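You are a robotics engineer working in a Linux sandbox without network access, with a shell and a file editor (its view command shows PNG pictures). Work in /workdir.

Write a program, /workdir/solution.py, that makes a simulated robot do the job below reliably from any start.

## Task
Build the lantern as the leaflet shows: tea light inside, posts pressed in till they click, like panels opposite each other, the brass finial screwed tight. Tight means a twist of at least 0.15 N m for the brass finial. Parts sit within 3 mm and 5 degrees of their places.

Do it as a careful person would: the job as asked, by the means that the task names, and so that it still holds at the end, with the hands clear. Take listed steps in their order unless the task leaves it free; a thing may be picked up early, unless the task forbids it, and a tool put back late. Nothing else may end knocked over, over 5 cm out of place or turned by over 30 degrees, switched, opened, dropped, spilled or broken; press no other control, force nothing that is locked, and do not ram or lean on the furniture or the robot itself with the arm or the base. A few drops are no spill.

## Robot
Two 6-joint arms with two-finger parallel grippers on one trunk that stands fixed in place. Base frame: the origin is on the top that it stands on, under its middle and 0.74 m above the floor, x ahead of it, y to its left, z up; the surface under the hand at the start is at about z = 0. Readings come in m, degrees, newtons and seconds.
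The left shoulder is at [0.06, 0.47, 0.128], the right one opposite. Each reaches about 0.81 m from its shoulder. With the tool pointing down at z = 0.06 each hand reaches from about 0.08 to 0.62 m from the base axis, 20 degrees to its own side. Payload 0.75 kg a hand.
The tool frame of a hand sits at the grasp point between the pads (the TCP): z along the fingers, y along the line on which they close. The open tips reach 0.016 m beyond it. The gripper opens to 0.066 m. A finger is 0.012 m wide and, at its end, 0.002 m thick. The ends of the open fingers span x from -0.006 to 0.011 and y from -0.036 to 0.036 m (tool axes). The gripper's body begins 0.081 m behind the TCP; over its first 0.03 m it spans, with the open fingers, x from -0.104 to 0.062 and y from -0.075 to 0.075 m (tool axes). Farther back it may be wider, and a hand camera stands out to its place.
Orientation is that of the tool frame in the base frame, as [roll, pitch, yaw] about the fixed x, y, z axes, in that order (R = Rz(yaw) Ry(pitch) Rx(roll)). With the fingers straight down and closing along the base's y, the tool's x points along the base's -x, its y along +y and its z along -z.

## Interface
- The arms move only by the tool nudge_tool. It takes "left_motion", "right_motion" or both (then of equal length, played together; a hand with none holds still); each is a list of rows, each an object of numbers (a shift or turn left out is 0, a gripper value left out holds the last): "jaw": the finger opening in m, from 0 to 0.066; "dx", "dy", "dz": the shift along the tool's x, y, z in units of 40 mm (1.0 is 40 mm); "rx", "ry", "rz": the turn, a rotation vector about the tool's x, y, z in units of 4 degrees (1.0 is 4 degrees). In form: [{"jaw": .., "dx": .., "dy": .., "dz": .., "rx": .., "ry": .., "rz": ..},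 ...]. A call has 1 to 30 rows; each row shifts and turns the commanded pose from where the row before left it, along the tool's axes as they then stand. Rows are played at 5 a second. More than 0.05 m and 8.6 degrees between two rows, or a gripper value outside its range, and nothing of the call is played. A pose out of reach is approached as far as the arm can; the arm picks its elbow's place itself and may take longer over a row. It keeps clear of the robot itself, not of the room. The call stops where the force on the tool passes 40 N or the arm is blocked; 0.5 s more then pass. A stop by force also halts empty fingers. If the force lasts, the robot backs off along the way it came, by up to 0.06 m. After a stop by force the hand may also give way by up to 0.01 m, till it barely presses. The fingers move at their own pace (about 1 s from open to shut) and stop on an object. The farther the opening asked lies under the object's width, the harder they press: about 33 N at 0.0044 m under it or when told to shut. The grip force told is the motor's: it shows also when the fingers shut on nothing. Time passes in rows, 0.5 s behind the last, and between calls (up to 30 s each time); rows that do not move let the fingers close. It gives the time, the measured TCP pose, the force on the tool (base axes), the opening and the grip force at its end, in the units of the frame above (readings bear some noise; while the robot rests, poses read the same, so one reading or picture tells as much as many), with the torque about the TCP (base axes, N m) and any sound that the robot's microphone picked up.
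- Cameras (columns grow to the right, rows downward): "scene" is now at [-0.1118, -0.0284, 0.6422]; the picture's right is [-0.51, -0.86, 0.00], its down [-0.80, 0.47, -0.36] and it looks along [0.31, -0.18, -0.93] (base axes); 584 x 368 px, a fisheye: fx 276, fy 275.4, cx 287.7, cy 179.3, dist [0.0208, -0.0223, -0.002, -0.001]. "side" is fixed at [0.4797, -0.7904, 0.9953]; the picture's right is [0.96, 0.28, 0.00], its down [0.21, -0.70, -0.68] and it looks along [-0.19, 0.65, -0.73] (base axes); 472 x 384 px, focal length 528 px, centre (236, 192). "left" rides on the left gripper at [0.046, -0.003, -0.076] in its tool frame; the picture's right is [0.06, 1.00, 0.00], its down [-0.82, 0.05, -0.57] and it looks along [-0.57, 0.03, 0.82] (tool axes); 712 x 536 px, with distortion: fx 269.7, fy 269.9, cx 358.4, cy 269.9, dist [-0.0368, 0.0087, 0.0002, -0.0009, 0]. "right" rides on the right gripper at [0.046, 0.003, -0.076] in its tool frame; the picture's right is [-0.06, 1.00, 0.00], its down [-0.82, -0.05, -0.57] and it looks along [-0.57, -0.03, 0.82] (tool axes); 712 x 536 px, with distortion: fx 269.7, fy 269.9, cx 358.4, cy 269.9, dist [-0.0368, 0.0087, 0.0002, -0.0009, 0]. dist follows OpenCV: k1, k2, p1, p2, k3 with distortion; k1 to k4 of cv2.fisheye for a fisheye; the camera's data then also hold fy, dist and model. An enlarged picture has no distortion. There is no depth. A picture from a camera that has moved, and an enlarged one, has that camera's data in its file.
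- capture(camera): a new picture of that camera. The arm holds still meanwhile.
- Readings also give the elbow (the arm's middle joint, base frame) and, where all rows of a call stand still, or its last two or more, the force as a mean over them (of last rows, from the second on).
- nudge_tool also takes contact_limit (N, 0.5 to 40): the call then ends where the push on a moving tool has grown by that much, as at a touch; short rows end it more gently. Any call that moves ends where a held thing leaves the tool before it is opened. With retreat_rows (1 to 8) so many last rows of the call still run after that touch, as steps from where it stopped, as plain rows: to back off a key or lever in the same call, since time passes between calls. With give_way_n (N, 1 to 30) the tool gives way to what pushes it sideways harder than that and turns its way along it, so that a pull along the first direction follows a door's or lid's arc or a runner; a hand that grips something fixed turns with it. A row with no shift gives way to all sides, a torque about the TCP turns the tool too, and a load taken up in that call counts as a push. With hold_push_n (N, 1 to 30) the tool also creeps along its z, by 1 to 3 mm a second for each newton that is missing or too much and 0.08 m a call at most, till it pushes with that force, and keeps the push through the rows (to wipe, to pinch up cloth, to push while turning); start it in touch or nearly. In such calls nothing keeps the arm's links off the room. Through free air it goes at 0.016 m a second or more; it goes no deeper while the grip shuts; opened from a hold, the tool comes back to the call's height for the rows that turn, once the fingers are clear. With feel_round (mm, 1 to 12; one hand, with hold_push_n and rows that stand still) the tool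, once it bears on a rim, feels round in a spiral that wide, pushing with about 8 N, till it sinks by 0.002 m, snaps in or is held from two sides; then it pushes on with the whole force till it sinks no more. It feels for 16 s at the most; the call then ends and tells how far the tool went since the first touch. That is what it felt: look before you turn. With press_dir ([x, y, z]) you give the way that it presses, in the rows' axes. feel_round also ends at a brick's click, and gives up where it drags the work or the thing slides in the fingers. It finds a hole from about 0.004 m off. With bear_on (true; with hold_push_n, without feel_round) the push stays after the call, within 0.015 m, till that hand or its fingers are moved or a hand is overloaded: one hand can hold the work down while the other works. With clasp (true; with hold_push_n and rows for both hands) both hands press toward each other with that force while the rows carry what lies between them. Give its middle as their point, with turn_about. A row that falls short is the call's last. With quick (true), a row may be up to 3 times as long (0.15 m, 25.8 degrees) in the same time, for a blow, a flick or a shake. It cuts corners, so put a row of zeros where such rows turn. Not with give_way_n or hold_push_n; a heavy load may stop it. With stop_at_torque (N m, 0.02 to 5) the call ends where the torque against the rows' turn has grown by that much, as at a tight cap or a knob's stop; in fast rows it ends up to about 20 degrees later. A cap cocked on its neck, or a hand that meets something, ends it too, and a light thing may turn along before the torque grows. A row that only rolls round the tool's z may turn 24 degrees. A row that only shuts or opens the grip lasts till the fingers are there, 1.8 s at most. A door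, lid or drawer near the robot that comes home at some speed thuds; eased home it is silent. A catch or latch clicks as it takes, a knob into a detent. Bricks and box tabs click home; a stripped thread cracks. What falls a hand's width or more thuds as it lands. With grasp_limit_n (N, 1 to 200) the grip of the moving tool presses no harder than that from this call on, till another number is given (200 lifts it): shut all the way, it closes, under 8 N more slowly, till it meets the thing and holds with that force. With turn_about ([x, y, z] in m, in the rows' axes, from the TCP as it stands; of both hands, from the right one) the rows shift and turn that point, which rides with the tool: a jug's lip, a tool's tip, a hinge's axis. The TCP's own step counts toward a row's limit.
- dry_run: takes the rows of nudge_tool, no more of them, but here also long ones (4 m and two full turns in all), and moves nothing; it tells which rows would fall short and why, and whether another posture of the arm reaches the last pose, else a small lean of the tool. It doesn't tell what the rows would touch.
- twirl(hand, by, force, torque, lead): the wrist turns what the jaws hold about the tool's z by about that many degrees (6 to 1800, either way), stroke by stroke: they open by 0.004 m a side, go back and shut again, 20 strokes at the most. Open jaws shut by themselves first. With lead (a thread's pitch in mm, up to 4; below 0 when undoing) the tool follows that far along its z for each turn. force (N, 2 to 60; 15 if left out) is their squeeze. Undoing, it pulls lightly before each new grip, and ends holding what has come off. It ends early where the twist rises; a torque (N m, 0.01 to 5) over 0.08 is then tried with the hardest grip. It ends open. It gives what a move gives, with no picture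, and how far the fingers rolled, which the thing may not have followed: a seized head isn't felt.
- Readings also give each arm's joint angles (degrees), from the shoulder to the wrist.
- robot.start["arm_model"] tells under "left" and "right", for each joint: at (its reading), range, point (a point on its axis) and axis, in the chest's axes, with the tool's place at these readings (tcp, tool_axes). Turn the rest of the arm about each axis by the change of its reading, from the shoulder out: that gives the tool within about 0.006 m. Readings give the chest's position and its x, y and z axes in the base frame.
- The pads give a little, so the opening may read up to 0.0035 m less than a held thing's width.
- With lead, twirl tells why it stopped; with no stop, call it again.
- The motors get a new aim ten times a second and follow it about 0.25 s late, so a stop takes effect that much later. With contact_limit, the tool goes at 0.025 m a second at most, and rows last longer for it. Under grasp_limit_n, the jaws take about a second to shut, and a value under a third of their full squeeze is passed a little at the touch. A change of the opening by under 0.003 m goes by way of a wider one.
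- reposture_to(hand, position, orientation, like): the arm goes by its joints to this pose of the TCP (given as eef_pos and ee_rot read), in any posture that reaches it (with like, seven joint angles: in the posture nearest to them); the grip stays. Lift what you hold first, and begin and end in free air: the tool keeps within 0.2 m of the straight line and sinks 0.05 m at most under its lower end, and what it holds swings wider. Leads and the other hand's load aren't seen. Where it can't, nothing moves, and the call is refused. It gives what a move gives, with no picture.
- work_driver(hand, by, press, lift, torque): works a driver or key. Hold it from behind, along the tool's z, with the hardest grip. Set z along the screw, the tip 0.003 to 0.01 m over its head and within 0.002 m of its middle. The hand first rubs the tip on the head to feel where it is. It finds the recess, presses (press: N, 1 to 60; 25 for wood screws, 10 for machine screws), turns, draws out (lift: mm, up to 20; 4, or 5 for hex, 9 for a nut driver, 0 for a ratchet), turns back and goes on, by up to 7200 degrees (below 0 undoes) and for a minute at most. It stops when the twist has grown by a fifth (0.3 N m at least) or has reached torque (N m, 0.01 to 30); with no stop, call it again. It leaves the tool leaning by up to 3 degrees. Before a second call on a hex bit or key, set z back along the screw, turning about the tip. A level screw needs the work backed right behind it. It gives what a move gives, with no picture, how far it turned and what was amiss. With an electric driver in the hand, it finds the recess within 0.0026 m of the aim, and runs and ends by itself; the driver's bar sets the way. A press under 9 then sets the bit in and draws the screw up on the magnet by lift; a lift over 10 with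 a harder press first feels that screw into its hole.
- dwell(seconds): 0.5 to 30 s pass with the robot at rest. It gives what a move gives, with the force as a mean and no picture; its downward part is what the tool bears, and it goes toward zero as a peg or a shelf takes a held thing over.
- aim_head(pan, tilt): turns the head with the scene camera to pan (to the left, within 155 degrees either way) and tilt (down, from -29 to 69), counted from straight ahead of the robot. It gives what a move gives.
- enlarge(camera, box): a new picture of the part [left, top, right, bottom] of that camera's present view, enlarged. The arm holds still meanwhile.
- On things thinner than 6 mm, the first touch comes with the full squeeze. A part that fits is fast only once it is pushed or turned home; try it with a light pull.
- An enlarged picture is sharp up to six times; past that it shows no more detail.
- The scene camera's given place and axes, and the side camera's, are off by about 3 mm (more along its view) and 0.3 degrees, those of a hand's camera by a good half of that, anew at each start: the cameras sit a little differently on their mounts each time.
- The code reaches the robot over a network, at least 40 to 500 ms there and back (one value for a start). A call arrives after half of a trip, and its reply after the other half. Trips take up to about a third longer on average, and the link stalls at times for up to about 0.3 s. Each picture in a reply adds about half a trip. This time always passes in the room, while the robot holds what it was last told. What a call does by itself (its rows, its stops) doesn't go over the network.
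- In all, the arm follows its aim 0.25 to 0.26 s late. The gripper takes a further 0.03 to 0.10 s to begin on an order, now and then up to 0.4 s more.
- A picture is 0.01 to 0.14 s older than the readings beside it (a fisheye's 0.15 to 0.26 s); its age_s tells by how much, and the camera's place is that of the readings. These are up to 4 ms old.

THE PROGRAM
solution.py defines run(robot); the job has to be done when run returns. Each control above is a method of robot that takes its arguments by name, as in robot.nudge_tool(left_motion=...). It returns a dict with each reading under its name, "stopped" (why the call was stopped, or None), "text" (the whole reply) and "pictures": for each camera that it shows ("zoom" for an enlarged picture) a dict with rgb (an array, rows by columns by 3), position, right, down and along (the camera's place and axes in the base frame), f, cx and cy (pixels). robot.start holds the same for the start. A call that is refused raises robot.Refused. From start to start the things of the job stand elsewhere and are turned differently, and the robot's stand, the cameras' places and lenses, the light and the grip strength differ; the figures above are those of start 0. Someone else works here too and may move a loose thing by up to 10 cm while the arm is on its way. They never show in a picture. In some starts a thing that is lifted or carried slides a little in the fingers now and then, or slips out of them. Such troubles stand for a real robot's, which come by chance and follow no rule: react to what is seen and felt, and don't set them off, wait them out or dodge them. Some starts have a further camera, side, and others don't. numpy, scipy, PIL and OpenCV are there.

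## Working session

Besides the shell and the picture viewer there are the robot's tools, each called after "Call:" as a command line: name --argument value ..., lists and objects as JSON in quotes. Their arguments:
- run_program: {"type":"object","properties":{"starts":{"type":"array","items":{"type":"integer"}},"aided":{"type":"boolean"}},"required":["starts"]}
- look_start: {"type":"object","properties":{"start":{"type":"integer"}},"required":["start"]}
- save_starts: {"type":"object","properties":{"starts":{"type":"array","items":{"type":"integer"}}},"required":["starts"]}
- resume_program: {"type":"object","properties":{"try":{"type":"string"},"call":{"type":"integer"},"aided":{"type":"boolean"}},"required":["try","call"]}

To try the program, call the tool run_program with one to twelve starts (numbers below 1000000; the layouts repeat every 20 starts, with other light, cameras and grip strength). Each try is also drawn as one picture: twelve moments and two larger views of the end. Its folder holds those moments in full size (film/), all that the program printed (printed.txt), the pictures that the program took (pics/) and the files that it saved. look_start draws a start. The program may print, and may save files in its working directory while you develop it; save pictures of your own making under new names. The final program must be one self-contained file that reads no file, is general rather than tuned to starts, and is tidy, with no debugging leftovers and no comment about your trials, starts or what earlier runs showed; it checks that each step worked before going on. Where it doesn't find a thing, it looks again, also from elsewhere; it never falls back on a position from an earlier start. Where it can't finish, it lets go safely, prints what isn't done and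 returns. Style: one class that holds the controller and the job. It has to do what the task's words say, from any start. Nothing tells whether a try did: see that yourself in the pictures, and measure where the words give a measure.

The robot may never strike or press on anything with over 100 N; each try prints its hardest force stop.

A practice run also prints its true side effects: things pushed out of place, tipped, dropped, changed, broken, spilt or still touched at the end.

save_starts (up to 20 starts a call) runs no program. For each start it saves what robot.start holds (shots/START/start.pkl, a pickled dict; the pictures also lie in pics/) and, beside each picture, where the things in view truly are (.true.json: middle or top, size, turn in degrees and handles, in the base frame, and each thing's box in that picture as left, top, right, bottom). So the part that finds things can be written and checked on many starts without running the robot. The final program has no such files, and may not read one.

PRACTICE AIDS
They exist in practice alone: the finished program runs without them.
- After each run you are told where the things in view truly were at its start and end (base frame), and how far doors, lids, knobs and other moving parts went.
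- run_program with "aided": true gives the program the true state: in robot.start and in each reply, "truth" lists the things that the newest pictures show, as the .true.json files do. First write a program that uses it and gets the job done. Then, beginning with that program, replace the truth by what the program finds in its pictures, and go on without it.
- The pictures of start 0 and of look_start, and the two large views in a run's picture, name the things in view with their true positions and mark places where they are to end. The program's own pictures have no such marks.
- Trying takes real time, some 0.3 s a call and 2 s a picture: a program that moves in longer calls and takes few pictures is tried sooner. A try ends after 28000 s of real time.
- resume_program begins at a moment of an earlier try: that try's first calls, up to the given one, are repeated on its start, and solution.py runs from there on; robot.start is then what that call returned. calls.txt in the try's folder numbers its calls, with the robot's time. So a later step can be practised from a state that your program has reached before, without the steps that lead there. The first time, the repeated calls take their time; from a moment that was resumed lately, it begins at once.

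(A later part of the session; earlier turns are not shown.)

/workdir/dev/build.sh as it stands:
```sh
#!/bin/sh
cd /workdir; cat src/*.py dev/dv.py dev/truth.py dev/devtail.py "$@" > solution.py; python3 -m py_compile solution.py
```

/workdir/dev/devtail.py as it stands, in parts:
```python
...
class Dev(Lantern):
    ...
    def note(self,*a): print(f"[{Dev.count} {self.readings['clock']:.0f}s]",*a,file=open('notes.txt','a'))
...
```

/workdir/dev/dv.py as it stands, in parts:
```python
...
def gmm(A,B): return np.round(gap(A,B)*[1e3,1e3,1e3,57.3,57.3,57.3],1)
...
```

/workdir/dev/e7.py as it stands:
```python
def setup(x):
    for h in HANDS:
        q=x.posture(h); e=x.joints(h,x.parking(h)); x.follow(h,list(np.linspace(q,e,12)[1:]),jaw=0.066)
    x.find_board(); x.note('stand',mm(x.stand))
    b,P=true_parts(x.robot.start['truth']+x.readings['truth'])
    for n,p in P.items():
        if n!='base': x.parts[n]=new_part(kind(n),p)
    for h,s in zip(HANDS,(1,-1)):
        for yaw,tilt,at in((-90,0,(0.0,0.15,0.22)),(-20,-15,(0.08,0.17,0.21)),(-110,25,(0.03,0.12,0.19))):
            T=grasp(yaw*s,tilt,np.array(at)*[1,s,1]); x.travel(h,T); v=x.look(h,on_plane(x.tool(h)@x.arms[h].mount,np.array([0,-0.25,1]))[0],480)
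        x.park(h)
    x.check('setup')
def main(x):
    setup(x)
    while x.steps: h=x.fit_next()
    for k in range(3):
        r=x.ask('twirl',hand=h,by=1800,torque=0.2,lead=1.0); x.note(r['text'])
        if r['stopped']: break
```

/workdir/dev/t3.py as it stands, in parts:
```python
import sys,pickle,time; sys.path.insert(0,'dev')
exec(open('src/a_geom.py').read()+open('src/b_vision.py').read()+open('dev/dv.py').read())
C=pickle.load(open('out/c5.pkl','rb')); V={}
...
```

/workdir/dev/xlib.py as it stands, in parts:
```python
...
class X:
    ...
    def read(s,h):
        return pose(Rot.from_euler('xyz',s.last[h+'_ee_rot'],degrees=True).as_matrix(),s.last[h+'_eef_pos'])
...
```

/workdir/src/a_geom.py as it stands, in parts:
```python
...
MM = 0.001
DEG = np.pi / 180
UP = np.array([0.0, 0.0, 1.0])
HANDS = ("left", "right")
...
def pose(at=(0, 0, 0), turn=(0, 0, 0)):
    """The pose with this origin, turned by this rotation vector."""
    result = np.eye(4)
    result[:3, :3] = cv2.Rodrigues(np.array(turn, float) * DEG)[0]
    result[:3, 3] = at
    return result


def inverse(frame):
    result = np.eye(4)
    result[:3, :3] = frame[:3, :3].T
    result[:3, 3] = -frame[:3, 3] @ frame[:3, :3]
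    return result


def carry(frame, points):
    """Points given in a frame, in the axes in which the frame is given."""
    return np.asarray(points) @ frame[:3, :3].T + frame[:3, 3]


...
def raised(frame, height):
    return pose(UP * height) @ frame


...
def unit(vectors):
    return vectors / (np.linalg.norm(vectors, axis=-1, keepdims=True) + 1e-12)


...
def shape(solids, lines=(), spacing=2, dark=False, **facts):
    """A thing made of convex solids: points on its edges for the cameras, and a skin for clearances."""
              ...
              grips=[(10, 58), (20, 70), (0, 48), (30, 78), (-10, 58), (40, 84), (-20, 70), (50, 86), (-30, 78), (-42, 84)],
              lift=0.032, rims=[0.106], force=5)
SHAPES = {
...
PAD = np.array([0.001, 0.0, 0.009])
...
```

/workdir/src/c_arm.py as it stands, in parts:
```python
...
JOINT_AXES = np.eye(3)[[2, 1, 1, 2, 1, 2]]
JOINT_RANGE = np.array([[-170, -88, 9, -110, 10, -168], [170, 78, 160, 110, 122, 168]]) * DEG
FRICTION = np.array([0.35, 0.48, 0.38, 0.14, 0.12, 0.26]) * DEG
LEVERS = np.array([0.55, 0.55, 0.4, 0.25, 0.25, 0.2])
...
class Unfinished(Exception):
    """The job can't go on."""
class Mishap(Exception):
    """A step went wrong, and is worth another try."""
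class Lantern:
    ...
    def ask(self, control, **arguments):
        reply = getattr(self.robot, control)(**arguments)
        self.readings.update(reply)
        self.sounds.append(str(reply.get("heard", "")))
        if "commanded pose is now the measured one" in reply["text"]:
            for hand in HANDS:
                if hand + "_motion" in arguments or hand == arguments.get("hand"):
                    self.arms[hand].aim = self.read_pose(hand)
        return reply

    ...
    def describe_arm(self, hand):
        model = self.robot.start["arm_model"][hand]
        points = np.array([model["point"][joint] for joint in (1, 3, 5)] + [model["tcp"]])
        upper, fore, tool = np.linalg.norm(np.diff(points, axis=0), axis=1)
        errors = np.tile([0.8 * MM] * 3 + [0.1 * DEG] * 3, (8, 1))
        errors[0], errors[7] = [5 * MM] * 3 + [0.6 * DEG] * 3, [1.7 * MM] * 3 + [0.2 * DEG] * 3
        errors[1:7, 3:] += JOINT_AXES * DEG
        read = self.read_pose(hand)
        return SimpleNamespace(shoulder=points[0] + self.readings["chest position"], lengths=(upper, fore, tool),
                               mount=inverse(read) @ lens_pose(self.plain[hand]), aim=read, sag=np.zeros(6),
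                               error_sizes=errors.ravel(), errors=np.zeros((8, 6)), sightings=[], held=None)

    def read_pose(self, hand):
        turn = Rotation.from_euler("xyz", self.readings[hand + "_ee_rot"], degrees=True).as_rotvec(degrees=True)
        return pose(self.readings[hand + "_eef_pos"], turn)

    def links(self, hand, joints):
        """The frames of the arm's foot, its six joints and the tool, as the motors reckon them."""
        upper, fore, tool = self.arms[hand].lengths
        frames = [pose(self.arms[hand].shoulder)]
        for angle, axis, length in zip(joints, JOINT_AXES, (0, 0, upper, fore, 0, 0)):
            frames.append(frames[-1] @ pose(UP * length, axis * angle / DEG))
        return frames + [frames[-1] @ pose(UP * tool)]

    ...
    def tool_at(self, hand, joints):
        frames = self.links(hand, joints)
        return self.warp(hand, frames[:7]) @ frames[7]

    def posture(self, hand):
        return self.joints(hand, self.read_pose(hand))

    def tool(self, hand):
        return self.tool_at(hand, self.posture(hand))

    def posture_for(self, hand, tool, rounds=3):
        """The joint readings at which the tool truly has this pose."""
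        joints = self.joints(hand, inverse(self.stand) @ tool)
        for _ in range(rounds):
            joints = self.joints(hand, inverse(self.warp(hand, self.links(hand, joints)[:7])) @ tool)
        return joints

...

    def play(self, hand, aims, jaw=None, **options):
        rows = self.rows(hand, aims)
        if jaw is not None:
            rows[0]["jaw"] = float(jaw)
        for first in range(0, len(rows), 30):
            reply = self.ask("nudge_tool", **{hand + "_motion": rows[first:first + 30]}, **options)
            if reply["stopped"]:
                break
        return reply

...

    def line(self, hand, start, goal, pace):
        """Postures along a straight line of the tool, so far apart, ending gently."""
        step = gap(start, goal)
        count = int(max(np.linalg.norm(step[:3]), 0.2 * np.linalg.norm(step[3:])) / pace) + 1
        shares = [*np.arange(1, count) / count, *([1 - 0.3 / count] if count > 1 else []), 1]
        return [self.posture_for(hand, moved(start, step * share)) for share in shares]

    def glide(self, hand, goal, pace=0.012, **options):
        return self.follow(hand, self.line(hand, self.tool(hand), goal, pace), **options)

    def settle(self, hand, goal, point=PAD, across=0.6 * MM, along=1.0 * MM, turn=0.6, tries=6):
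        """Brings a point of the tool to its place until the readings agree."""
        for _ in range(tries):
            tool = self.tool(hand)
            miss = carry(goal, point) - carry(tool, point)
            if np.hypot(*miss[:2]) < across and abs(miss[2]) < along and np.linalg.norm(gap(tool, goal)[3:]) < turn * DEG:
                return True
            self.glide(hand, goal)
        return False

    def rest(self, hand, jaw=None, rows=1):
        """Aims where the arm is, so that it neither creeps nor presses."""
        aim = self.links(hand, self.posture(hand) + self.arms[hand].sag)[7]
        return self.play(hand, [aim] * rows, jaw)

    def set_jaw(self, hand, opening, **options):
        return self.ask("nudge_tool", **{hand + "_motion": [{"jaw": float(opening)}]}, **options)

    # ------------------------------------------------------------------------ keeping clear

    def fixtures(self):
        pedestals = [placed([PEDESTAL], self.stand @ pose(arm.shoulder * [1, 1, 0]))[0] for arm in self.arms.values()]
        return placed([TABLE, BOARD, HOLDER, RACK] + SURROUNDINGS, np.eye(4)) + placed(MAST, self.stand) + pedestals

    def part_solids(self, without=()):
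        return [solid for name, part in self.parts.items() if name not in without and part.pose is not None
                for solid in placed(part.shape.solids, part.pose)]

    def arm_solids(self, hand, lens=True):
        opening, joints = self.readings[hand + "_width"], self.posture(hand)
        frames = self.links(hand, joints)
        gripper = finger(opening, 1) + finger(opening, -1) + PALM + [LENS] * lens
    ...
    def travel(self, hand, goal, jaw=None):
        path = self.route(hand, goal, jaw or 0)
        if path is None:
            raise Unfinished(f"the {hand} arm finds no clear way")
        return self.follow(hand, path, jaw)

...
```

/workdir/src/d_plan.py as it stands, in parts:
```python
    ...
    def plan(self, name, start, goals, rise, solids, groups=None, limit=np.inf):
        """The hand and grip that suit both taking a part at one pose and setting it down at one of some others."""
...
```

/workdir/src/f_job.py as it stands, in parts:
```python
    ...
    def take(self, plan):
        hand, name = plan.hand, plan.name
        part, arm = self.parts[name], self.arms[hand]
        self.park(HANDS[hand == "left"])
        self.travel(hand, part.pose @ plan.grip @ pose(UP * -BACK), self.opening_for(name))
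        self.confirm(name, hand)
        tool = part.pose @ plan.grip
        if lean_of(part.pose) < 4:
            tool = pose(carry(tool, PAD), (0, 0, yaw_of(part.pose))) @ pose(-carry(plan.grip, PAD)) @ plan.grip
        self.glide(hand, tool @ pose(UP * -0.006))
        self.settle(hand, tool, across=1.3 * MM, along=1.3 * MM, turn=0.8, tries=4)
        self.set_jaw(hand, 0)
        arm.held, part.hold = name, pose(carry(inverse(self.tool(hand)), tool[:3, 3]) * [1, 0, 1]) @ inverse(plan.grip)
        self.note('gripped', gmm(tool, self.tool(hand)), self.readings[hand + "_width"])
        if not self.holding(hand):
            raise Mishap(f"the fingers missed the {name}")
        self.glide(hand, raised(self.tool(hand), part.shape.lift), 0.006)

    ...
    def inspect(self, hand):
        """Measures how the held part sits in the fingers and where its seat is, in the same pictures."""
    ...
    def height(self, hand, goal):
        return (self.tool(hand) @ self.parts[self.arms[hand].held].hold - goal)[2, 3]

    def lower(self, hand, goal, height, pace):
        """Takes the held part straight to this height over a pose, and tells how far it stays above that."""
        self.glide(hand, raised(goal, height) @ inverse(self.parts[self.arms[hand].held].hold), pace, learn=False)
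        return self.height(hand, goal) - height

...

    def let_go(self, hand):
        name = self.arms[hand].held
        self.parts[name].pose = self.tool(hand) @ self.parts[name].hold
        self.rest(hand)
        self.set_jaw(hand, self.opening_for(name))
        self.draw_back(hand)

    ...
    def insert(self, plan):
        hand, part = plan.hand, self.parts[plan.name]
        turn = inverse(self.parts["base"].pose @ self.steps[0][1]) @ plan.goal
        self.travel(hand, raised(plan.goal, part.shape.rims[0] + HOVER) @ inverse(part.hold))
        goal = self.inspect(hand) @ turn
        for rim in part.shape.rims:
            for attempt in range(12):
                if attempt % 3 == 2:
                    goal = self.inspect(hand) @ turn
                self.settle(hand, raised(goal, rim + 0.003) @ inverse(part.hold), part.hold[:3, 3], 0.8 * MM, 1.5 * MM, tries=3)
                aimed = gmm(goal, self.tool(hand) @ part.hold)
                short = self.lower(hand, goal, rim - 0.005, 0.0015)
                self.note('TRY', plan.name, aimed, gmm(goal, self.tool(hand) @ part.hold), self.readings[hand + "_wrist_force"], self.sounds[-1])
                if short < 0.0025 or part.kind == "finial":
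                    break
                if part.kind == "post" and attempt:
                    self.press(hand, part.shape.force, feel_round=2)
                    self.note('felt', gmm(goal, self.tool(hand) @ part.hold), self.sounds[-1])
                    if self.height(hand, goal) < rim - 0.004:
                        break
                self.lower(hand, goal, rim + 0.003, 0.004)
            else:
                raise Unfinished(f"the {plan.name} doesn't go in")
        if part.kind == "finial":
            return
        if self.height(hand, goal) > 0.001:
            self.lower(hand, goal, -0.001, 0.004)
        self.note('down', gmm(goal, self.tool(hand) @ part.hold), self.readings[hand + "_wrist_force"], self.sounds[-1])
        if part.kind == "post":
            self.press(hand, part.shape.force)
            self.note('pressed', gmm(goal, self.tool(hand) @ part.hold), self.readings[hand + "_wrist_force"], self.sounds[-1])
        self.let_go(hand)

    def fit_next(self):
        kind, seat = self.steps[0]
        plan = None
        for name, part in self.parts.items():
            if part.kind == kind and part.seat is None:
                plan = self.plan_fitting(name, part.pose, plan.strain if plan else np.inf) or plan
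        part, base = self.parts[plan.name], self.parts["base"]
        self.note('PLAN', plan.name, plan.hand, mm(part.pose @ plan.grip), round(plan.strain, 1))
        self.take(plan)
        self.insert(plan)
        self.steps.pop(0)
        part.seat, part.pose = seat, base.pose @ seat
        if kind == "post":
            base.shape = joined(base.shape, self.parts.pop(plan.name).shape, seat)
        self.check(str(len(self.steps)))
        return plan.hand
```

```bash
cd /workdir; cat > dev/k19.py <<'E'
import sys; sys.path.insert(0,'dev'); from k9 import *
x=Lantern(SimpleNamespace(start=pickle.load(open('shots/2/start.pkl','rb'))))
F=np.array([0.35,0.4,0.35,0.12,0.12,0.28])*DEG
def series():
    D=pickle.load(open('runs/017_start2/D.pkl','rb'))
    for h in HANDS:
        S=[d for d in D if d[1]==h]
        for j in range(3): yield f'17{h[0]}{j}',h,np.array([d[2] for d in S[j*23:j*23+23]]),np.array([d[3] for d in S[j*23:j*23+23]])
    D=pickle.load(open('runs/016_start2/D.pkl','rb'))
    for h in HANDS:
        S=[d for d in D if d[1]==h][:29]; yield f'16{h[0]}',h,np.array([d[2] for d in S]),np.array([d[3] for d in S])
def quant(R,mode,qn):
    if mode=='euler': return Rotation.from_euler('xyz',np.round(R.as_euler('xyz')/qn)*qn)
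    if mode=='rotvec': return Rotation.from_rotvec(np.round(R.as_rotvec()/qn)*qn)
    if mode=='quat': return Rotation.from_quat(np.round(R.as_quat()/qn)*qn)
    if mode=='mat': return Rotation.from_matrix(np.round(R.as_matrix()/qn)*qn)
    return R
rng=np.random.default_rng(0)
for name,h,C,Q in series():
    T=np.array([x.links(h,c)[7] for c in C]); R=Rotation.from_matrix(T[:,:3,:3]); Ji=np.linalg.inv(jac(x,h,C[len(C)//2])); out=[]
    M=Rotation.from_matrix(np.array([x.links(h,q)[7][:3,:3] for q in Q])); E=(M*R.inv()).as_rotvec()
    for mode,qn in(('none',0),('euler',0.01),('euler',0.5*DEG),('euler',DEG),('rotvec',0.01),('quat',0.005),('quat',0.01),('mat',0.01)):
        best=9
        for t in range(400 if qn else 1):
            R2=Rotation.from_rotvec(rng.uniform(-1,1,3)*0.6*DEG)*R; e=(quant(R2,mode,qn)*R2.inv()).as_rotvec()
            best=min(best,np.sqrt((np.diff(E-0.8*e,axis=0)**2).sum(1).mean())/DEG)
        out.append(f'{mode}{qn:.4f}:{best:.2f}')
    print(name,*out)
E
python3 dev/k19.py
```

```text
17l0 none0.0000:0.11 euler0.0100:0.14 euler0.0087:0.14 euler0.0175:0.17 rotvec0.0100:0.14 quat0.0050:0.11 quat0.0100:0.12 mat0.0100:0.10
17l1 none0.0000:0.21 euler0.0100:0.20 euler0.0087:0.21 euler0.0175:0.20 rotvec0.0100:0.18 quat0.0050:0.11 quat0.0100:0.16 mat0.0100:0.18
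17l2 none0.0000:0.16 euler0.0100:0.08 euler0.0087:0.14 euler0.0175:0.14 rotvec0.0100:0.12 quat0.0050:0.13 quat0.0100:0.14 mat0.0100:0.13
17r0 none0.0000:0.17 euler0.0100:0.22 euler0.0087:0.22 euler0.0175:0.29 rotvec0.0100:0.20 quat0.0050:0.21 quat0.0100:0.25 mat0.0100:0.18
17r1 none0.0000:0.20 euler0.0100:0.22 euler0.0087:0.22 euler0.0175:0.18 rotvec0.0100:0.21 quat0.0050:0.19 quat0.0100:0.20 mat0.0100:0.19
17r2 none0.0000:0.23 euler0.0100:0.26 euler0.0087:0.25 euler0.0175:0.30 rotvec0.0100:0.17 quat0.0050:0.21 quat0.0100:0.18 mat0.0100:0.18
16l none0.0000:0.23 euler0.0100:0.23 euler0.0087:0.23 euler0.0175:0.28 rotvec0.0100:0.24 quat0.0050:0.22 quat0.0100:0.24 mat0.0100:0.19
16r none0.0000:0.26 euler0.0100:0.29 euler0.0087:0.30 euler0.0175:0.34 rotvec0.0100:0.27 quat0.0050:0.30 quat0.0100:0.31 mat0.0100:0.25
```

```bash
cd /workdir; python3 - <<'E'
import pickle,numpy as np
L=pickle.load(open('runs/017_start2/log.pkl','rb'))
for e in L[25:48]: r=e['r']; print(r['left_joint angles'],r['left_eef_pos'],r['left_ee_rot'],r['left_wrist_force'])
print()
for e in L[48:71]: r=e['r']; print(r['right_joint angles'],r['right_eef_pos'],r['right_ee_rot'],r['right_wrist_force'])
E
```

```text
[45.5, -11.4, 0.0, 99.7, 21.6, 70.3, -48.1] [0.271, 0.157, 0.2699] [179.5, 30.2, 89.9] [-0.7, 1.8, 2.6]
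[45.5, -11.3, 0.0, 99.8, 21.6, 70.2, -48.1] [0.2717, 0.1563, 0.2692] [179.6, 30.1, 89.9] [-1.0, 2.4, 1.1]
[45.5, -11.3, 0.0, 99.8, 21.6, 70.2, -48.1] [0.2717, 0.1563, 0.269] [179.6, 30.1, 89.9] [-0.6, 1.9, 2.3]
[45.5, -11.3, 0.0, 99.8, 21.6, 70.2, -48.1] [0.2716, 0.1563, 0.2689] [179.6, 30.1, 89.9] [-0.5, 2.3, 1.5]
[45.5, -11.2, 0.0, 99.8, 21.6, 70.0, -48.1] [0.2721, 0.1557, 0.2683] [179.5, 30.2, 90.0] [-1.0, 1.0, 3.2]
[45.5, -11.2, 0.0, 99.8, 21.6, 70.0, -48.1] [0.272, 0.1556, 0.2682] [179.6, 30.2, 90.0] [0.4, 1.7, 3.1]
[45.5, -11.1, 0.0, 99.8, 21.6, 69.9, -48.1] [0.272, 0.1556, 0.268] [179.6, 30.2, 90.0] [-1.4, 2.3, 2.1]
[45.5, -10.9, 0.0, 99.8, 21.7, 70.3, -48.1] [0.271, 0.1556, 0.2661] [-179.9, 29.8, 90.1] [-1.6, 3.0, 0.6]
[45.5, -10.9, 0.0, 99.8, 21.6, 70.3, -48.1] [0.2712, 0.1558, 0.266] [-180.0, 29.7, 90.0] [0.1, 1.8, -0.5]
[45.5, -10.9, 0.0, 99.8, 21.6, 70.3, -48.1] [0.2712, 0.1557, 0.2659] [-180.0, 29.7, 90.0] [-1.6, 2.8, 0.4]
[45.5, -10.9, 0.0, 99.8, 21.6, 70.3, -48.1] [0.2712, 0.1557, 0.2659] [-180.0, 29.7, 90.0] [-1.4, 2.3, -1.1]
[45.5, -10.9, 0.0, 99.8, 21.6, 70.3, -48.1] [0.2712, 0.1556, 0.2659] [-180.0, 29.7, 90.0] [-0.8, 3.1, 0.2]
[45.5, -10.8, 0.0, 99.8, 21.6, 70.2, -48.1] [0.2714, 0.1554, 0.2657] [-180.0, 29.7, 90.1] [-1.7, 2.7, 0.6]
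[45.5, -10.8, 0.0, 99.8, 21.6, 70.2, -48.1] [0.2714, 0.1554, 0.2656] [-180.0, 29.7, 90.1] [-0.8, 2.0, 2.0]
[45.5, -10.7, 0.0, 99.8, 21.5, 70.2, -48.1] [0.2721, 0.1553, 0.2646] [-179.9, 29.6, 90.1] [-3.5, 3.9, -2.2]
[45.6, -10.7, 0.0, 99.8, 21.5, 70.2, -48.1] [0.2721, 0.1552, 0.2646] [-179.9, 29.6, 90.1] [-2.0, 3.4, -1.8]
[45.6, -10.6, 0.0, 99.8, 21.5, 70.2, -48.1] [0.2721, 0.1552, 0.2646] [-179.9, 29.6, 90.1] [0.3, 1.9, 2.1]
[45.6, -10.6, 0.0, 99.8, 21.5, 70.2, -48.1] [0.2721, 0.1552, 0.2645] [-179.9, 29.5, 90.1] [-0.3, 2.0, 1.4]
[45.6, -10.3, 0.0, 99.8, 21.5, 70.7, -48.1] [0.2717, 0.1553, 0.2615] [-179.3, 29.0, 90.2] [-4.5, 5.1, -4.6]
[45.6, -10.2, 0.0, 99.8, 21.5, 70.7, -48.1] [0.2717, 0.1553, 0.2615] [-179.3, 29.0, 90.2] [-4.6, 4.3, -3.1]
[45.6, -10.1, 0.0, 99.7, 21.5, 70.7, -48.1] [0.272, 0.1551, 0.2608] [-179.2, 28.9, 90.3] [-4.3, 4.0, -2.3]
[45.6, -10.1, 0.0, 99.7, 21.5, 70.6, -48.1] [0.2724, 0.1548, 0.261] [-179.3, 29.0, 90.3] [-1.6, 3.3, -1.0]
[45.6, -10.1, 0.0, 99.7, 21.5, 70.6, -48.1] [0.2724, 0.1547, 0.2611] [-179.3, 29.0, 90.3] [-2.0, 2.0, -0.2]

[45.6, -11.6, 0.0, 100.4, 21.6, 70.0, -48.0] [0.2692, -0.1573, 0.2674] [-179.7, 30.0, -90.0] [-1.0, -3.5, -3.7]
[45.6, -11.6, 0.0, 100.4, 21.6, 70.1, -48.0] [0.2691, -0.1574, 0.2674] [-179.7, 30.0, -90.0] [-2.6, -3.1, -3.7]
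[45.6, -11.6, 0.0, 100.4, 21.6, 70.1, -48.0] [0.2691, -0.1573, 0.2676] [-179.7, 30.0, -90.0] [-2.0, -2.5, -4.2]
[45.6, -11.6, 0.0, 100.3, 21.6, 70.1, -48.0] [0.2692, -0.1573, 0.2677] [-179.7, 30.0, -89.9] [-2.3, -2.5, -2.1]
[45.6, -11.6, 0.0, 100.3, 21.6, 70.1, -48.0] [0.2692, -0.1572, 0.2678] [-179.7, 30.0, -89.9] [-2.9, -2.7, -2.2]
[45.6, -11.6, 0.0, 100.3, 21.4, 70.0, -47.4] [0.2696, -0.1574, 0.2678] [-179.9, 29.9, -90.5] [0.5, -0.8, 0.0]
[45.6, -11.6, 0.0, 100.3, 21.4, 70.0, -47.4] [0.2696, -0.1574, 0.2678] [-179.9, 29.9, -90.5] [0.4, -1.4, -0.9]
[45.7, -11.6, 0.0, 100.3, 21.4, 70.0, -47.4] [0.2696, -0.1573, 0.2678] [-179.9, 29.9, -90.5] [1.5, -1.4, 1.0]
[45.7, -11.6, 0.0, 100.3, 21.4, 70.0, -47.4] [0.2695, -0.1573, 0.2679] [-179.8, 29.9, -90.5] [1.2, -1.3, -1.2]
[45.7, -11.6, 0.0, 100.3, 21.4, 70.0, -47.4] [0.2695, -0.1572, 0.2679] [-179.8, 29.9, -90.5] [1.2, -1.1, -0.5]
[45.7, -11.6, 0.0, 100.3, 21.4, 70.0, -47.4] [0.2695, -0.1572, 0.2679] [-179.8, 29.9, -90.5] [1.6, -1.9, 0.2]
[45.7, -11.6, 0.0, 100.3, 21.4, 70.3, -46.8] [0.2687, -0.158, 0.2673] [179.6, 29.7, -91.2] [-3.4, -3.8, -4.1]
[45.7, -11.6, 0.0, 100.3, 21.6, 70.1, -46.8] [0.269, -0.1567, 0.268] [179.6, 30.0, -91.3] [0.5, -0.8, 0.0]
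[45.7, -11.6, 0.0, 100.3, 21.6, 70.1, -46.8] [0.269, -0.1567, 0.2681] [179.6, 30.0, -91.3] [-0.4, -1.4, -0.2]
[45.7, -11.6, 0.0, 100.2, 21.6, 70.1, -46.8] [0.269, -0.1566, 0.2682] [179.6, 30.0, -91.2] [0.0, -0.8, 0.4]
[45.7, -11.6, 0.0, 100.2, 21.6, 70.1, -46.8] [0.269, -0.1566, 0.2682] [179.6, 30.0, -91.2] [-0.3, -0.1, 0.7]
[45.7, -11.6, 0.0, 100.2, 21.5, 70.1, -46.3] [0.2691, -0.1567, 0.2681] [179.4, 30.0, -91.7] [0.8, -0.3, 0.6]
[45.7, -11.6, 0.0, 100.2, 21.5, 70.1, -46.3] [0.2691, -0.1567, 0.2682] [179.5, 30.0, -91.7] [0.7, 0.7, -0.6]
[45.7, -11.6, 0.0, 100.2, 21.5, 70.1, -46.3] [0.2691, -0.1567, 0.2682] [179.5, 30.0, -91.7] [0.3, -0.1, -0.5]
[45.7, -11.6, 0.0, 100.2, 21.4, 70.1, -46.2] [0.2692, -0.1568, 0.2682] [179.4, 30.0, -91.8] [1.2, -1.1, -0.3]
[45.7, -11.6, 0.0, 100.2, 21.4, 70.1, -46.2] [0.2692, -0.1567, 0.2682] [179.4, 30.0, -91.8] [0.0, -0.5, -0.7]
[45.7, -11.6, 0.0, 100.2, 21.4, 70.1, -46.1] [0.2692, -0.1567, 0.2682] [179.4, 30.0, -91.9] [-0.3, -2.0, -2.5]
[45.8, -11.6, 0.0, 100.2, 21.3, 70.1, -45.5] [0.2695, -0.1571, 0.268] [179.2, 29.9, -92.5] [0.4, -1.7, 0.0]
```

```bash
cd /workdir; cat > dev/k20.py <<'E'
import sys; sys.path.insert(0,'dev'); from k9 import *
exec(open('dev/k19.py').read().split('def quant')[0])
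def gs(M,a,b,qn):
    M=np.round(M/qn)*qn; u=unit(M[...,a]); v=unit(M[...,b]-u*(u*M[...,b]).sum(-1,keepdims=True)); c=3-a-b
    O=np.empty_like(M); O[...,a]=u; O[...,b]=v; O[...,c]=np.cross(O[...,(c+1)%3],O[...,(c+2)%3]); return Rotation.from_matrix(O)
def quant(R,mode,qn):
    if mode=='euler': return Rotation.from_euler('xyz',np.round(R.as_euler('xyz')/qn)*qn)
    if mode=='rotvec': return Rotation.from_rotvec(np.round(R.as_rotvec()/qn)*qn)
    if mode=='quat': return Rotation.from_quat(np.round(R.as_quat()/qn)*qn)
    if mode=='mat': return Rotation.from_matrix(np.round(R.as_matrix()/qn)*qn)
    if mode[0]=='g': return gs(R.as_matrix(),int(mode[1]),int(mode[2]),qn)
    return R
rng=np.random.default_rng(0); N=1500
modes=[('none',0),('euler',0.01),('rotvec',0.01),('quat',0.005),('mat',0.01)]+[(f'g{a}{b}',0.01) for a in range(3) for b in range(3) if a!=b]
print(modes)
for name,h,C,Q in series():
    T=np.array([x.links(h,c)[7] for c in C]); n=len(C); Ji=np.linalg.inv(jac(x,h,C[len(C)//2])); out=[]
    for mode,qn in modes:
        off=Rotation.from_rotvec(np.repeat(rng.uniform(-1,1,(N,3))*0.5*DEG,n,0)); R2=off*Rotation.from_matrix(np.tile(T[:,:3,:3],(N,1,1)))
        e=(quant(R2,mode,qn)*R2.inv()).as_rotvec().reshape(N,n,3); cmd=C+e@Ji[:,3:].T
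        F=np.array([0.33,0.38,0.33,0.1,0.1,0.15])*DEG
        d=np.sign(np.round(C[1]-C[0],6)); q=cmd[:,0]-F*np.where(d,d,rng.uniform(-1,1,(N,6))); S=[q]
        for k in range(1,n): q=np.clip(q,cmd[:,k]-F,cmd[:,k]+F); S.append(q)
        S=np.stack(S,1); out.append(np.sqrt((np.diff(S-Q,axis=1)**2).sum(2).mean(1)).min()/DEG)
    print(name,np.round(out,2))
E
python3 dev/k20.py
```

```text
[('none', 0), ('euler', 0.01), ('rotvec', 0.01), ('quat', 0.005), ('mat', 0.01), ('g01', 0.01), ('g02', 0.01), ('g10', 0.01), ('g12', 0.01), ('g20', 0.01), ('g21', 0.01)]
17l0 [0.15 0.17 0.16 0.15 0.15 0.15 0.15 0.17 0.17 0.15 0.15]
17l1 [0.2  0.2  0.16 0.15 0.18 0.2  0.19 0.18 0.18 0.19 0.19]
17l2 [0.21 0.2  0.17 0.19 0.18 0.19 0.16 0.17 0.17 0.17 0.16]
17r0 [0.19 0.25 0.23 0.27 0.17 0.2  0.22 0.19 0.19 0.22 0.22]
17r1 [0.23 0.25 0.23 0.22 0.21 0.24 0.23 0.23 0.24 0.24 0.25]
17r2 [0.24 0.29 0.18 0.2  0.16 0.16 0.14 0.25 0.25 0.14 0.21]
16l [0.42 0.39 0.4  0.35 0.36 0.38 0.42 0.36 0.36 0.4  0.41]
16r [0.31 0.4  0.35 0.38 0.32 0.39 0.34 0.38 0.4  0.38 0.38]
```

```bash
cd /workdir; python3 - <<'E'
import re
s=open('src/c_arm.py').read()
s=s.replace("FRICTION = np.array([0.35, 0.48, 0.38, 0.14, 0.12, 0.26]) * DEG","FRICTION = np.array([0.34, 0.39, 0.33, 0.12, 0.12, 0.26]) * DEG\nSTIFFNESS = np.array([70, 200, 220, 25, 75, 12])")
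s=s.replace("aim=read, sag=np.zeros(6),\n","aim=read, planned=None,\n                               sag=np.zeros(6), way=np.zeros(6),\n")
s=s.replace("""                    self.arms[hand].aim = self.read_pose(hand)
""","""                    self.arms[hand].aim, self.arms[hand].planned = self.read_pose(hand), None
""")
a=s.index("    def play(self"); b=s.index("    def line(self")
s=s[:a]+'''    def play(self, hand, aims, jaw=None):
        rows = self.rows(hand, aims)
        if jaw is not None:
            rows[0]["jaw"] = float(jaw)
        for first in range(0, len(rows), 30):
            stopped = self.ask("nudge_tool", **{hand + "_motion": rows[first:first + 30]})["stopped"]
            if stopped:
                self.arms[hand].aim, self.arms[hand].planned = self.read_pose(hand), None
                raise Mishap(f"the {hand} arm was stopped: {stopped}")

    def follow(self, hand, path, jaw=None, gain=0.7, push=0):
        """Moves through postures, aiming beyond each by what friction, weight and a push hold the joints back.

        The gain tells how much of the miss at the end is put down to weight; it is nought where things may touch.
        """
        arm, aims = self.arms[hand], []
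        for before, joints in zip([self.posture(hand) if arm.planned is None else arm.planned, *path], path):
            arm.way = np.clip(arm.way + (joints - before) / (0.06 * DEG), -1, 1)
            aims.append(self.links(hand, joints + arm.sag + FRICTION * arm.way + push)[7])
        arm.planned = path[-1]
        self.play(hand, aims, jaw)
        arm.sag = np.clip(arm.sag + gain * np.clip(path[-1] - self.posture(hand), -DEG, DEG), -2.5 * DEG, 2.5 * DEG)

'''+s[b:]
a=s.index("    def glide(self"); b=s.index("    def set_jaw(self")
s=s[:a]+'''    def glide(self, hand, goal, pace=0.012, **options):
        self.follow(hand, self.line(hand, self.tool(hand), goal, pace), **options)

    def approach(self, hand, goal, back, point=PAD, short=0.0, slack=1.2 * MM, tries=4):
        """Comes to a pose, or a share short of it, from some way back and with every joint sliding.

        That can be repeated closely, so it is done again until a point of the tool arrives where it should.
        """
        end = self.posture_for(hand, goal)
        run = end - self.posture_for(hand, pose(back) @ goal)
        run = np.copysign(np.maximum(abs(run), 0.25 * DEG), run)
        path = [end - run * (short + share * (1 - short)) for share in (1, 1, 0.65, 0.35, 0.15, 0)]
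        for _ in range(tries):
            self.follow(hand, path, gain=0.55)
            miss = carry(self.tool(hand), point) - carry(self.tool_at(hand, path[-1]), point)
            self.note('near', np.round(miss * 1000, 1), gmm(self.tool_at(hand, path[-1]), self.tool(hand))[3:])
            if np.linalg.norm(miss * [1, 1, 0.7]) < slack:
                return True
        return False

    def bear_down(self, hand, goal, point, force):
        """Stays at a pose and pushes straight down at a point of the tool, with about this force."""
        joints = self.posture_for(hand, goal)
        frames = self.links(hand, joints)
        levers = [np.cross(frame[:3, :3] @ axis, carry(frames[7], point) - frame[:3, 3])[2]
                  for frame, axis in zip(frames[1:], JOINT_AXES)]
        self.follow(hand, [joints] * 2, gain=0, push=-force * np.array(levers) / STIFFNESS)

    def rest(self, hand, jaw=None):
        """Aims where the arm is, so that it neither creeps nor presses."""
        self.arms[hand].planned, self.arms[hand].way = None, np.zeros(6)
        self.follow(hand, [self.posture(hand)], jaw, gain=0)

'''+s[b:]
s=s.replace("        return self.follow(hand, path, jaw)","        self.follow(hand, path, jaw)")
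open('src/c_arm.py','w').write(s)

s=open('src/a_geom.py').read()
s=s.replace("rims=[0.106], force=5","rims=[0.114, 0.106], force=5")
open('src/a_geom.py','w').write(s)

s=open('src/f_job.py').read()
s=s.replace("""        self.glide(hand, tool @ pose(UP * -0.006))
        self.settle(hand, tool, across=1.3 * MM, along=1.3 * MM, turn=0.8, tries=4)
""","""        self.glide(hand, tool @ pose(UP * -0.012))
        self.approach(hand, tool, tool[:3, 2] * -0.008, slack=1.5 * MM)
""")
a=s.index("    def lower(self"); b=s.index("    def let_go(self")
s=s[:a]+'''    def lower(self, hand, goal, start, end, pace):
        """Takes the held part straight from one height over a pose to another, and tells how far it stays above that."""
        grip = inverse(self.parts[self.arms[hand].held].hold)
        heights = np.linspace(start, end, int(abs(end - start) / pace) + 2)
        self.follow(hand, [self.posture_for(hand, raised(goal, height) @ grip) for height in heights], gain=0)
        return self.height(hand, goal) - end

'''+s[b:]
a=s.index("        for rim in part.shape.rims:"); b=s.index("    def fit_next(self")
s=s[:a]+'''        for rim in part.shape.rims:
            for attempt in range(16):
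                if attempt % 4 == 3:
                    self.lower(hand, goal, rim, rim + 0.005, 0.004)
                    goal = self.inspect(hand) @ turn
                stray = min(attempt // 2, 4) * 0.2 * MM * np.array([np.cos(2.4 * attempt), np.sin(2.4 * attempt), 0])
                aim = pose(stray) @ goal
                self.approach(hand, raised(aim, rim) @ inverse(part.hold), UP * 0.006, part.hold[:3, 3], 0.3, 1.0 * MM)
                aimed = gmm(goal, self.tool(hand) @ part.hold)
                short = self.lower(hand, aim, rim + 0.0005, rim - 0.004, 0.0016)
                self.note('TRY', plan.name, rim, aimed, gmm(goal, self.tool(hand) @ part.hold), self.readings[hand + "_wrist_force"], 'IN' if short < 0.002 else 'blocked')
                if short < 0.002 or part.kind == "finial":
                    break
            else:
                raise Unfinished(f"the {plan.name} doesn't go in")
        if part.kind == "finial":
            return
        landed = self.tool(hand) @ part.hold
        self.lower(hand, goal, rim - 0.004, -0.001, 0.004)
        self.note('down', gmm(goal, self.tool(hand) @ part.hold), self.readings[hand + "_wrist_force"], self.sounds[-1])
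        for force in (6, 12, 18, 24) if part.kind == "post" else (4,):
            if "snap" in self.sounds[-1]:
                break
            self.bear_down(hand, goal @ inverse(part.hold), part.hold[:3, 3], force)
            self.note('pressed', force, gmm(goal, self.tool(hand) @ part.hold), self.readings[hand + "_wrist_force"], self.sounds[-1])
        self.let_go(hand)

'''+s[b:]
open('src/f_job.py','w').write(s)
E
sh dev/build.sh dev/e7.py; python3 dev/mock.py 1; python3 dev/mock.py 3;  cat dev/n.sh
```

```text
calls 207 real 36.92863154411316
calls 207 real 30.158039331436157
sed 's/  */ /g; s/\[ /[/g' runs/$1/notes.txt | cut -c1-170
```

Call:
run_program --starts '[1,3,12]' --aided true

```text
start 1: the program ran to its end; ended at 753 s after 320 calls; force stops 0; side effects: ln finial is still touched; picture: runs/018_start1/film.png
truly, at the start (base frame, m): battery tea light middle [0.31, -0.112, 0.029], turned -65.0 degrees; copper tree panel middle [0.158, -0.2, 0.061], turned -90.0 degrees; gold sunburst panel middle [0.21, -0.2, 0.061], turned -90.0 degrees; copper tree panel middle [0.262, -0.2, 0.061], turned -90.0 degrees; gold sunburst panel middle [0.314, -0.2, 0.061], turned -90.0 degrees; lantern roof middle [0.347, 0.245, 0.038], turned -85.0 degrees; copper roof step middle [0.384, 0.053, 0.015], turned -44.0 degrees; black roof step middle [0.255, 0.137, 0.015], turned 15.0 degrees; grooved post middle [0.165, 0.175, 0.071], turned -90.0 degrees; grooved post middle [0.22, 0.175, 0.071], turned -90.0 degrees; grooved post middle [0.165, 0.23, 0.071], turned -90.0 degrees; grooved post middle [0.22, 0.23, 0.071], turned -90.0 degrees; brass finial middle [0.31, 0.11, 0.027], turned 3.0 degrees; lantern leaflet middle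 [0.53, 0.018, 0.133], turned -90.0 degrees; lantern base middle [0.215, 0.005, 0.02], turned -90.0 degrees; lantern project board middle [0.265, 0.005, 0.015], turned -90.0 degrees
truly, at the end (base frame, m): battery tea light middle [0.215, 0.003, 0.041], turned 74.0 degrees; copper tree panel middle [0.216, 0.052, 0.083], turned 0.0 degrees; gold sunburst panel middle [0.263, 0.004, 0.083], turned -90.0 degrees; copper tree panel middle [0.215, -0.045, 0.083], turned -180.0 degrees; gold sunburst panel middle [0.167, 0.004, 0.083], turned -90.0 degrees; lantern roof middle [0.217, 0.002, 0.165], turned -180.0 degrees; copper roof step middle [0.216, 0.003, 0.164], turned -1.0 degrees; black roof step middle [0.216, 0.002, 0.176], turned 90.0 degrees; grooved post middle [0.263, -0.044, 0.083], turned -90.0 degrees; grooved post middle [0.167, 0.052, 0.083], turned -90.0 degrees; grooved post middle [0.167, -0.045, 0.083], turned 180.0 degrees; grooved post middle [0.264, 0.052, 0.083], turned -90.0 degrees; brass finial middle [0.217, 0.002, 0.206], turned -164.0 degrees; lantern base middle [0.215, 0.004, 0.02], turned -90.0 degrees; lantern project board middle [0.265, 0.005, 0.015], turned -90.0 degrees; blue t-shirt middle [0.359, -0.41, 0.038]
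real 1232

start 3: the program ran to its end; ended at 873 s after 390 calls; force stops 0; side effects: ln finial is still touched; picture: runs/018_start3/film.png
truly, at the start (base frame, m): battery tea light middle [0.416, -0.076, 0.029], turned 41.0 degrees; copper tree panel middle [0.208, -0.25, 0.061], turned -90.0 degrees; gold sunburst panel middle [0.26, -0.25, 0.061], turned -90.0 degrees; copper tree panel middle [0.312, -0.25, 0.061], turned -90.0 degrees; gold sunburst panel middle [0.364, -0.25, 0.061], turned -90.0 degrees; lantern roof middle [0.376, 0.122, 0.038], turned 8.0 degrees; copper roof step middle [0.388, 0.0, 0.015], turned -118.0 degrees; black roof step middle [0.401, -0.242, 0.015], turned -169.0 degrees; grooved post middle [0.215, 0.125, 0.071], turned -90.0 degrees; grooved post middle [0.27, 0.125, 0.071], turned -90.0 degrees; grooved post middle [0.215, 0.18, 0.071], turned -90.0 degrees; grooved post middle [0.27, 0.18, 0.071], turned -90.0 degrees; brass finial middle [0.398, -0.332, 0.027], turned -35.0 degrees; lantern base middle [0.265, -0.045, 0.02], turned -90.0 degrees; lantern project board middle [0.315, -0.045, 0.015], turned -90.0 degrees; lantern leaflet middle [0.575, -0.045, 0.133], turned -90.0 degrees
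truly, at the end (base frame, m): battery tea light middle [0.263, -0.045, 0.041], turned 44.0 degrees; copper tree panel middle [0.265, 0.002, 0.083], turned 180.0 degrees; gold sunburst panel middle [0.313, -0.046, 0.083], turned -91.0 degrees; copper tree panel middle [0.264, -0.094, 0.083], turned 180.0 degrees; gold sunburst panel middle [0.217, -0.045, 0.083], turned -90.0 degrees; lantern roof middle [0.266, -0.047, 0.165], turned -1.0 degrees; copper roof step middle [0.266, -0.046, 0.164], turned -92.0 degrees; black roof step middle [0.266, -0.047, 0.176], turned 90.0 degrees; grooved post middle [0.312, -0.094, 0.083], turned -90.0 degrees; grooved post middle [0.216, -0.093, 0.083], turned -90.0 degrees; grooved post middle [0.313, 0.002, 0.083], turned 180.0 degrees; grooved post middle [0.217, 0.003, 0.083], turned -90.0 degrees; brass finial middle [0.266, -0.047, 0.206], turned -167.0 degrees; lantern base middle [0.264, -0.045, 0.02], turned -90.0 degrees; lantern project board middle [0.315, -0.045, 0.015], turned -90.0 degrees; red t-shirt middle [0.4, 0.379, 0.039]
real 1415

start 12: the program ran to its end; ended at 601 s after 292 calls; force stops 0; side effects: ln finial is still touched; picture: runs/018_start12/film.png
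truly, at the start (base frame, m): battery tea light middle [0.098, 0.114, 0.024], turned -135.0 degrees; copper tree panel middle [0.158, -0.15, 0.061], turned -90.0 degrees; gold sunburst panel middle [0.21, -0.15, 0.061], turned -90.0 degrees; copper tree panel middle [0.262, -0.15, 0.061], turned -90.0 degrees; gold sunburst panel middle [0.314, -0.15, 0.061], turned -90.0 degrees; lantern roof middle [0.337, 0.277, 0.038], turned -87.0 degrees; copper roof step middle [0.113, -0.173, 0.015], turned -53.0 degrees; black roof step middle [0.138, 0.348, 0.015], turned -118.0 degrees; grooved post middle [0.165, 0.225, 0.071], turned -90.0 degrees; grooved post middle [0.22, 0.225, 0.071], turned -90.0 degrees; grooved post middle [0.165, 0.28, 0.071], turned -90.0 degrees; grooved post middle [0.22, 0.28, 0.071], turned -90.0 degrees; brass finial middle [0.174, 0.187, 0.027], turned -10.0 degrees; lantern project board middle [0.265, 0.055, 0.015], turned -90.0 degrees; lantern leaflet middle [0.529, 0.077, 0.133], turned -91.0 degrees; lantern base middle [0.215, 0.055, 0.02], turned -90.0 degrees
truly, at the end (base frame, m): battery tea light middle [0.214, 0.056, 0.041], turned -61.0 degrees; copper tree panel middle [0.215, 0.103, 0.083], turned 0.0 degrees; gold sunburst panel middle [0.263, 0.055, 0.083], turned -90.0 degrees; copper tree panel middle [0.215, 0.007, 0.083], turned -180.0 degrees; gold sunburst panel middle [0.167, 0.055, 0.083], turned -90.0 degrees; lantern roof middle [0.215, 0.054, 0.165], turned -180.0 degrees; copper roof step middle [0.215, 0.054, 0.164], turned 0.0 degrees; black roof step middle [0.215, 0.054, 0.176], turned -90.0 degrees; grooved post middle [0.263, 0.103, 0.083], turned 180.0 degrees; grooved post middle [0.167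, 0.103, 0.083], turned -90.0 degrees; grooved post middle [0.167, 0.007, 0.083], turned -90.0 degrees; grooved post middle [0.263, 0.006, 0.083], turned -90.0 degrees; brass finial middle [0.215, 0.053, 0.21], turned 51.0 degrees; lantern base middle [0.215, 0.055, 0.02], turned -90.0 degrees; lantern project board middle [0.265, 0.055, 0.015], turned -90.0 degrees; blue t-shirt middle [0.359, -0.36, 0.038]
real 1055
```

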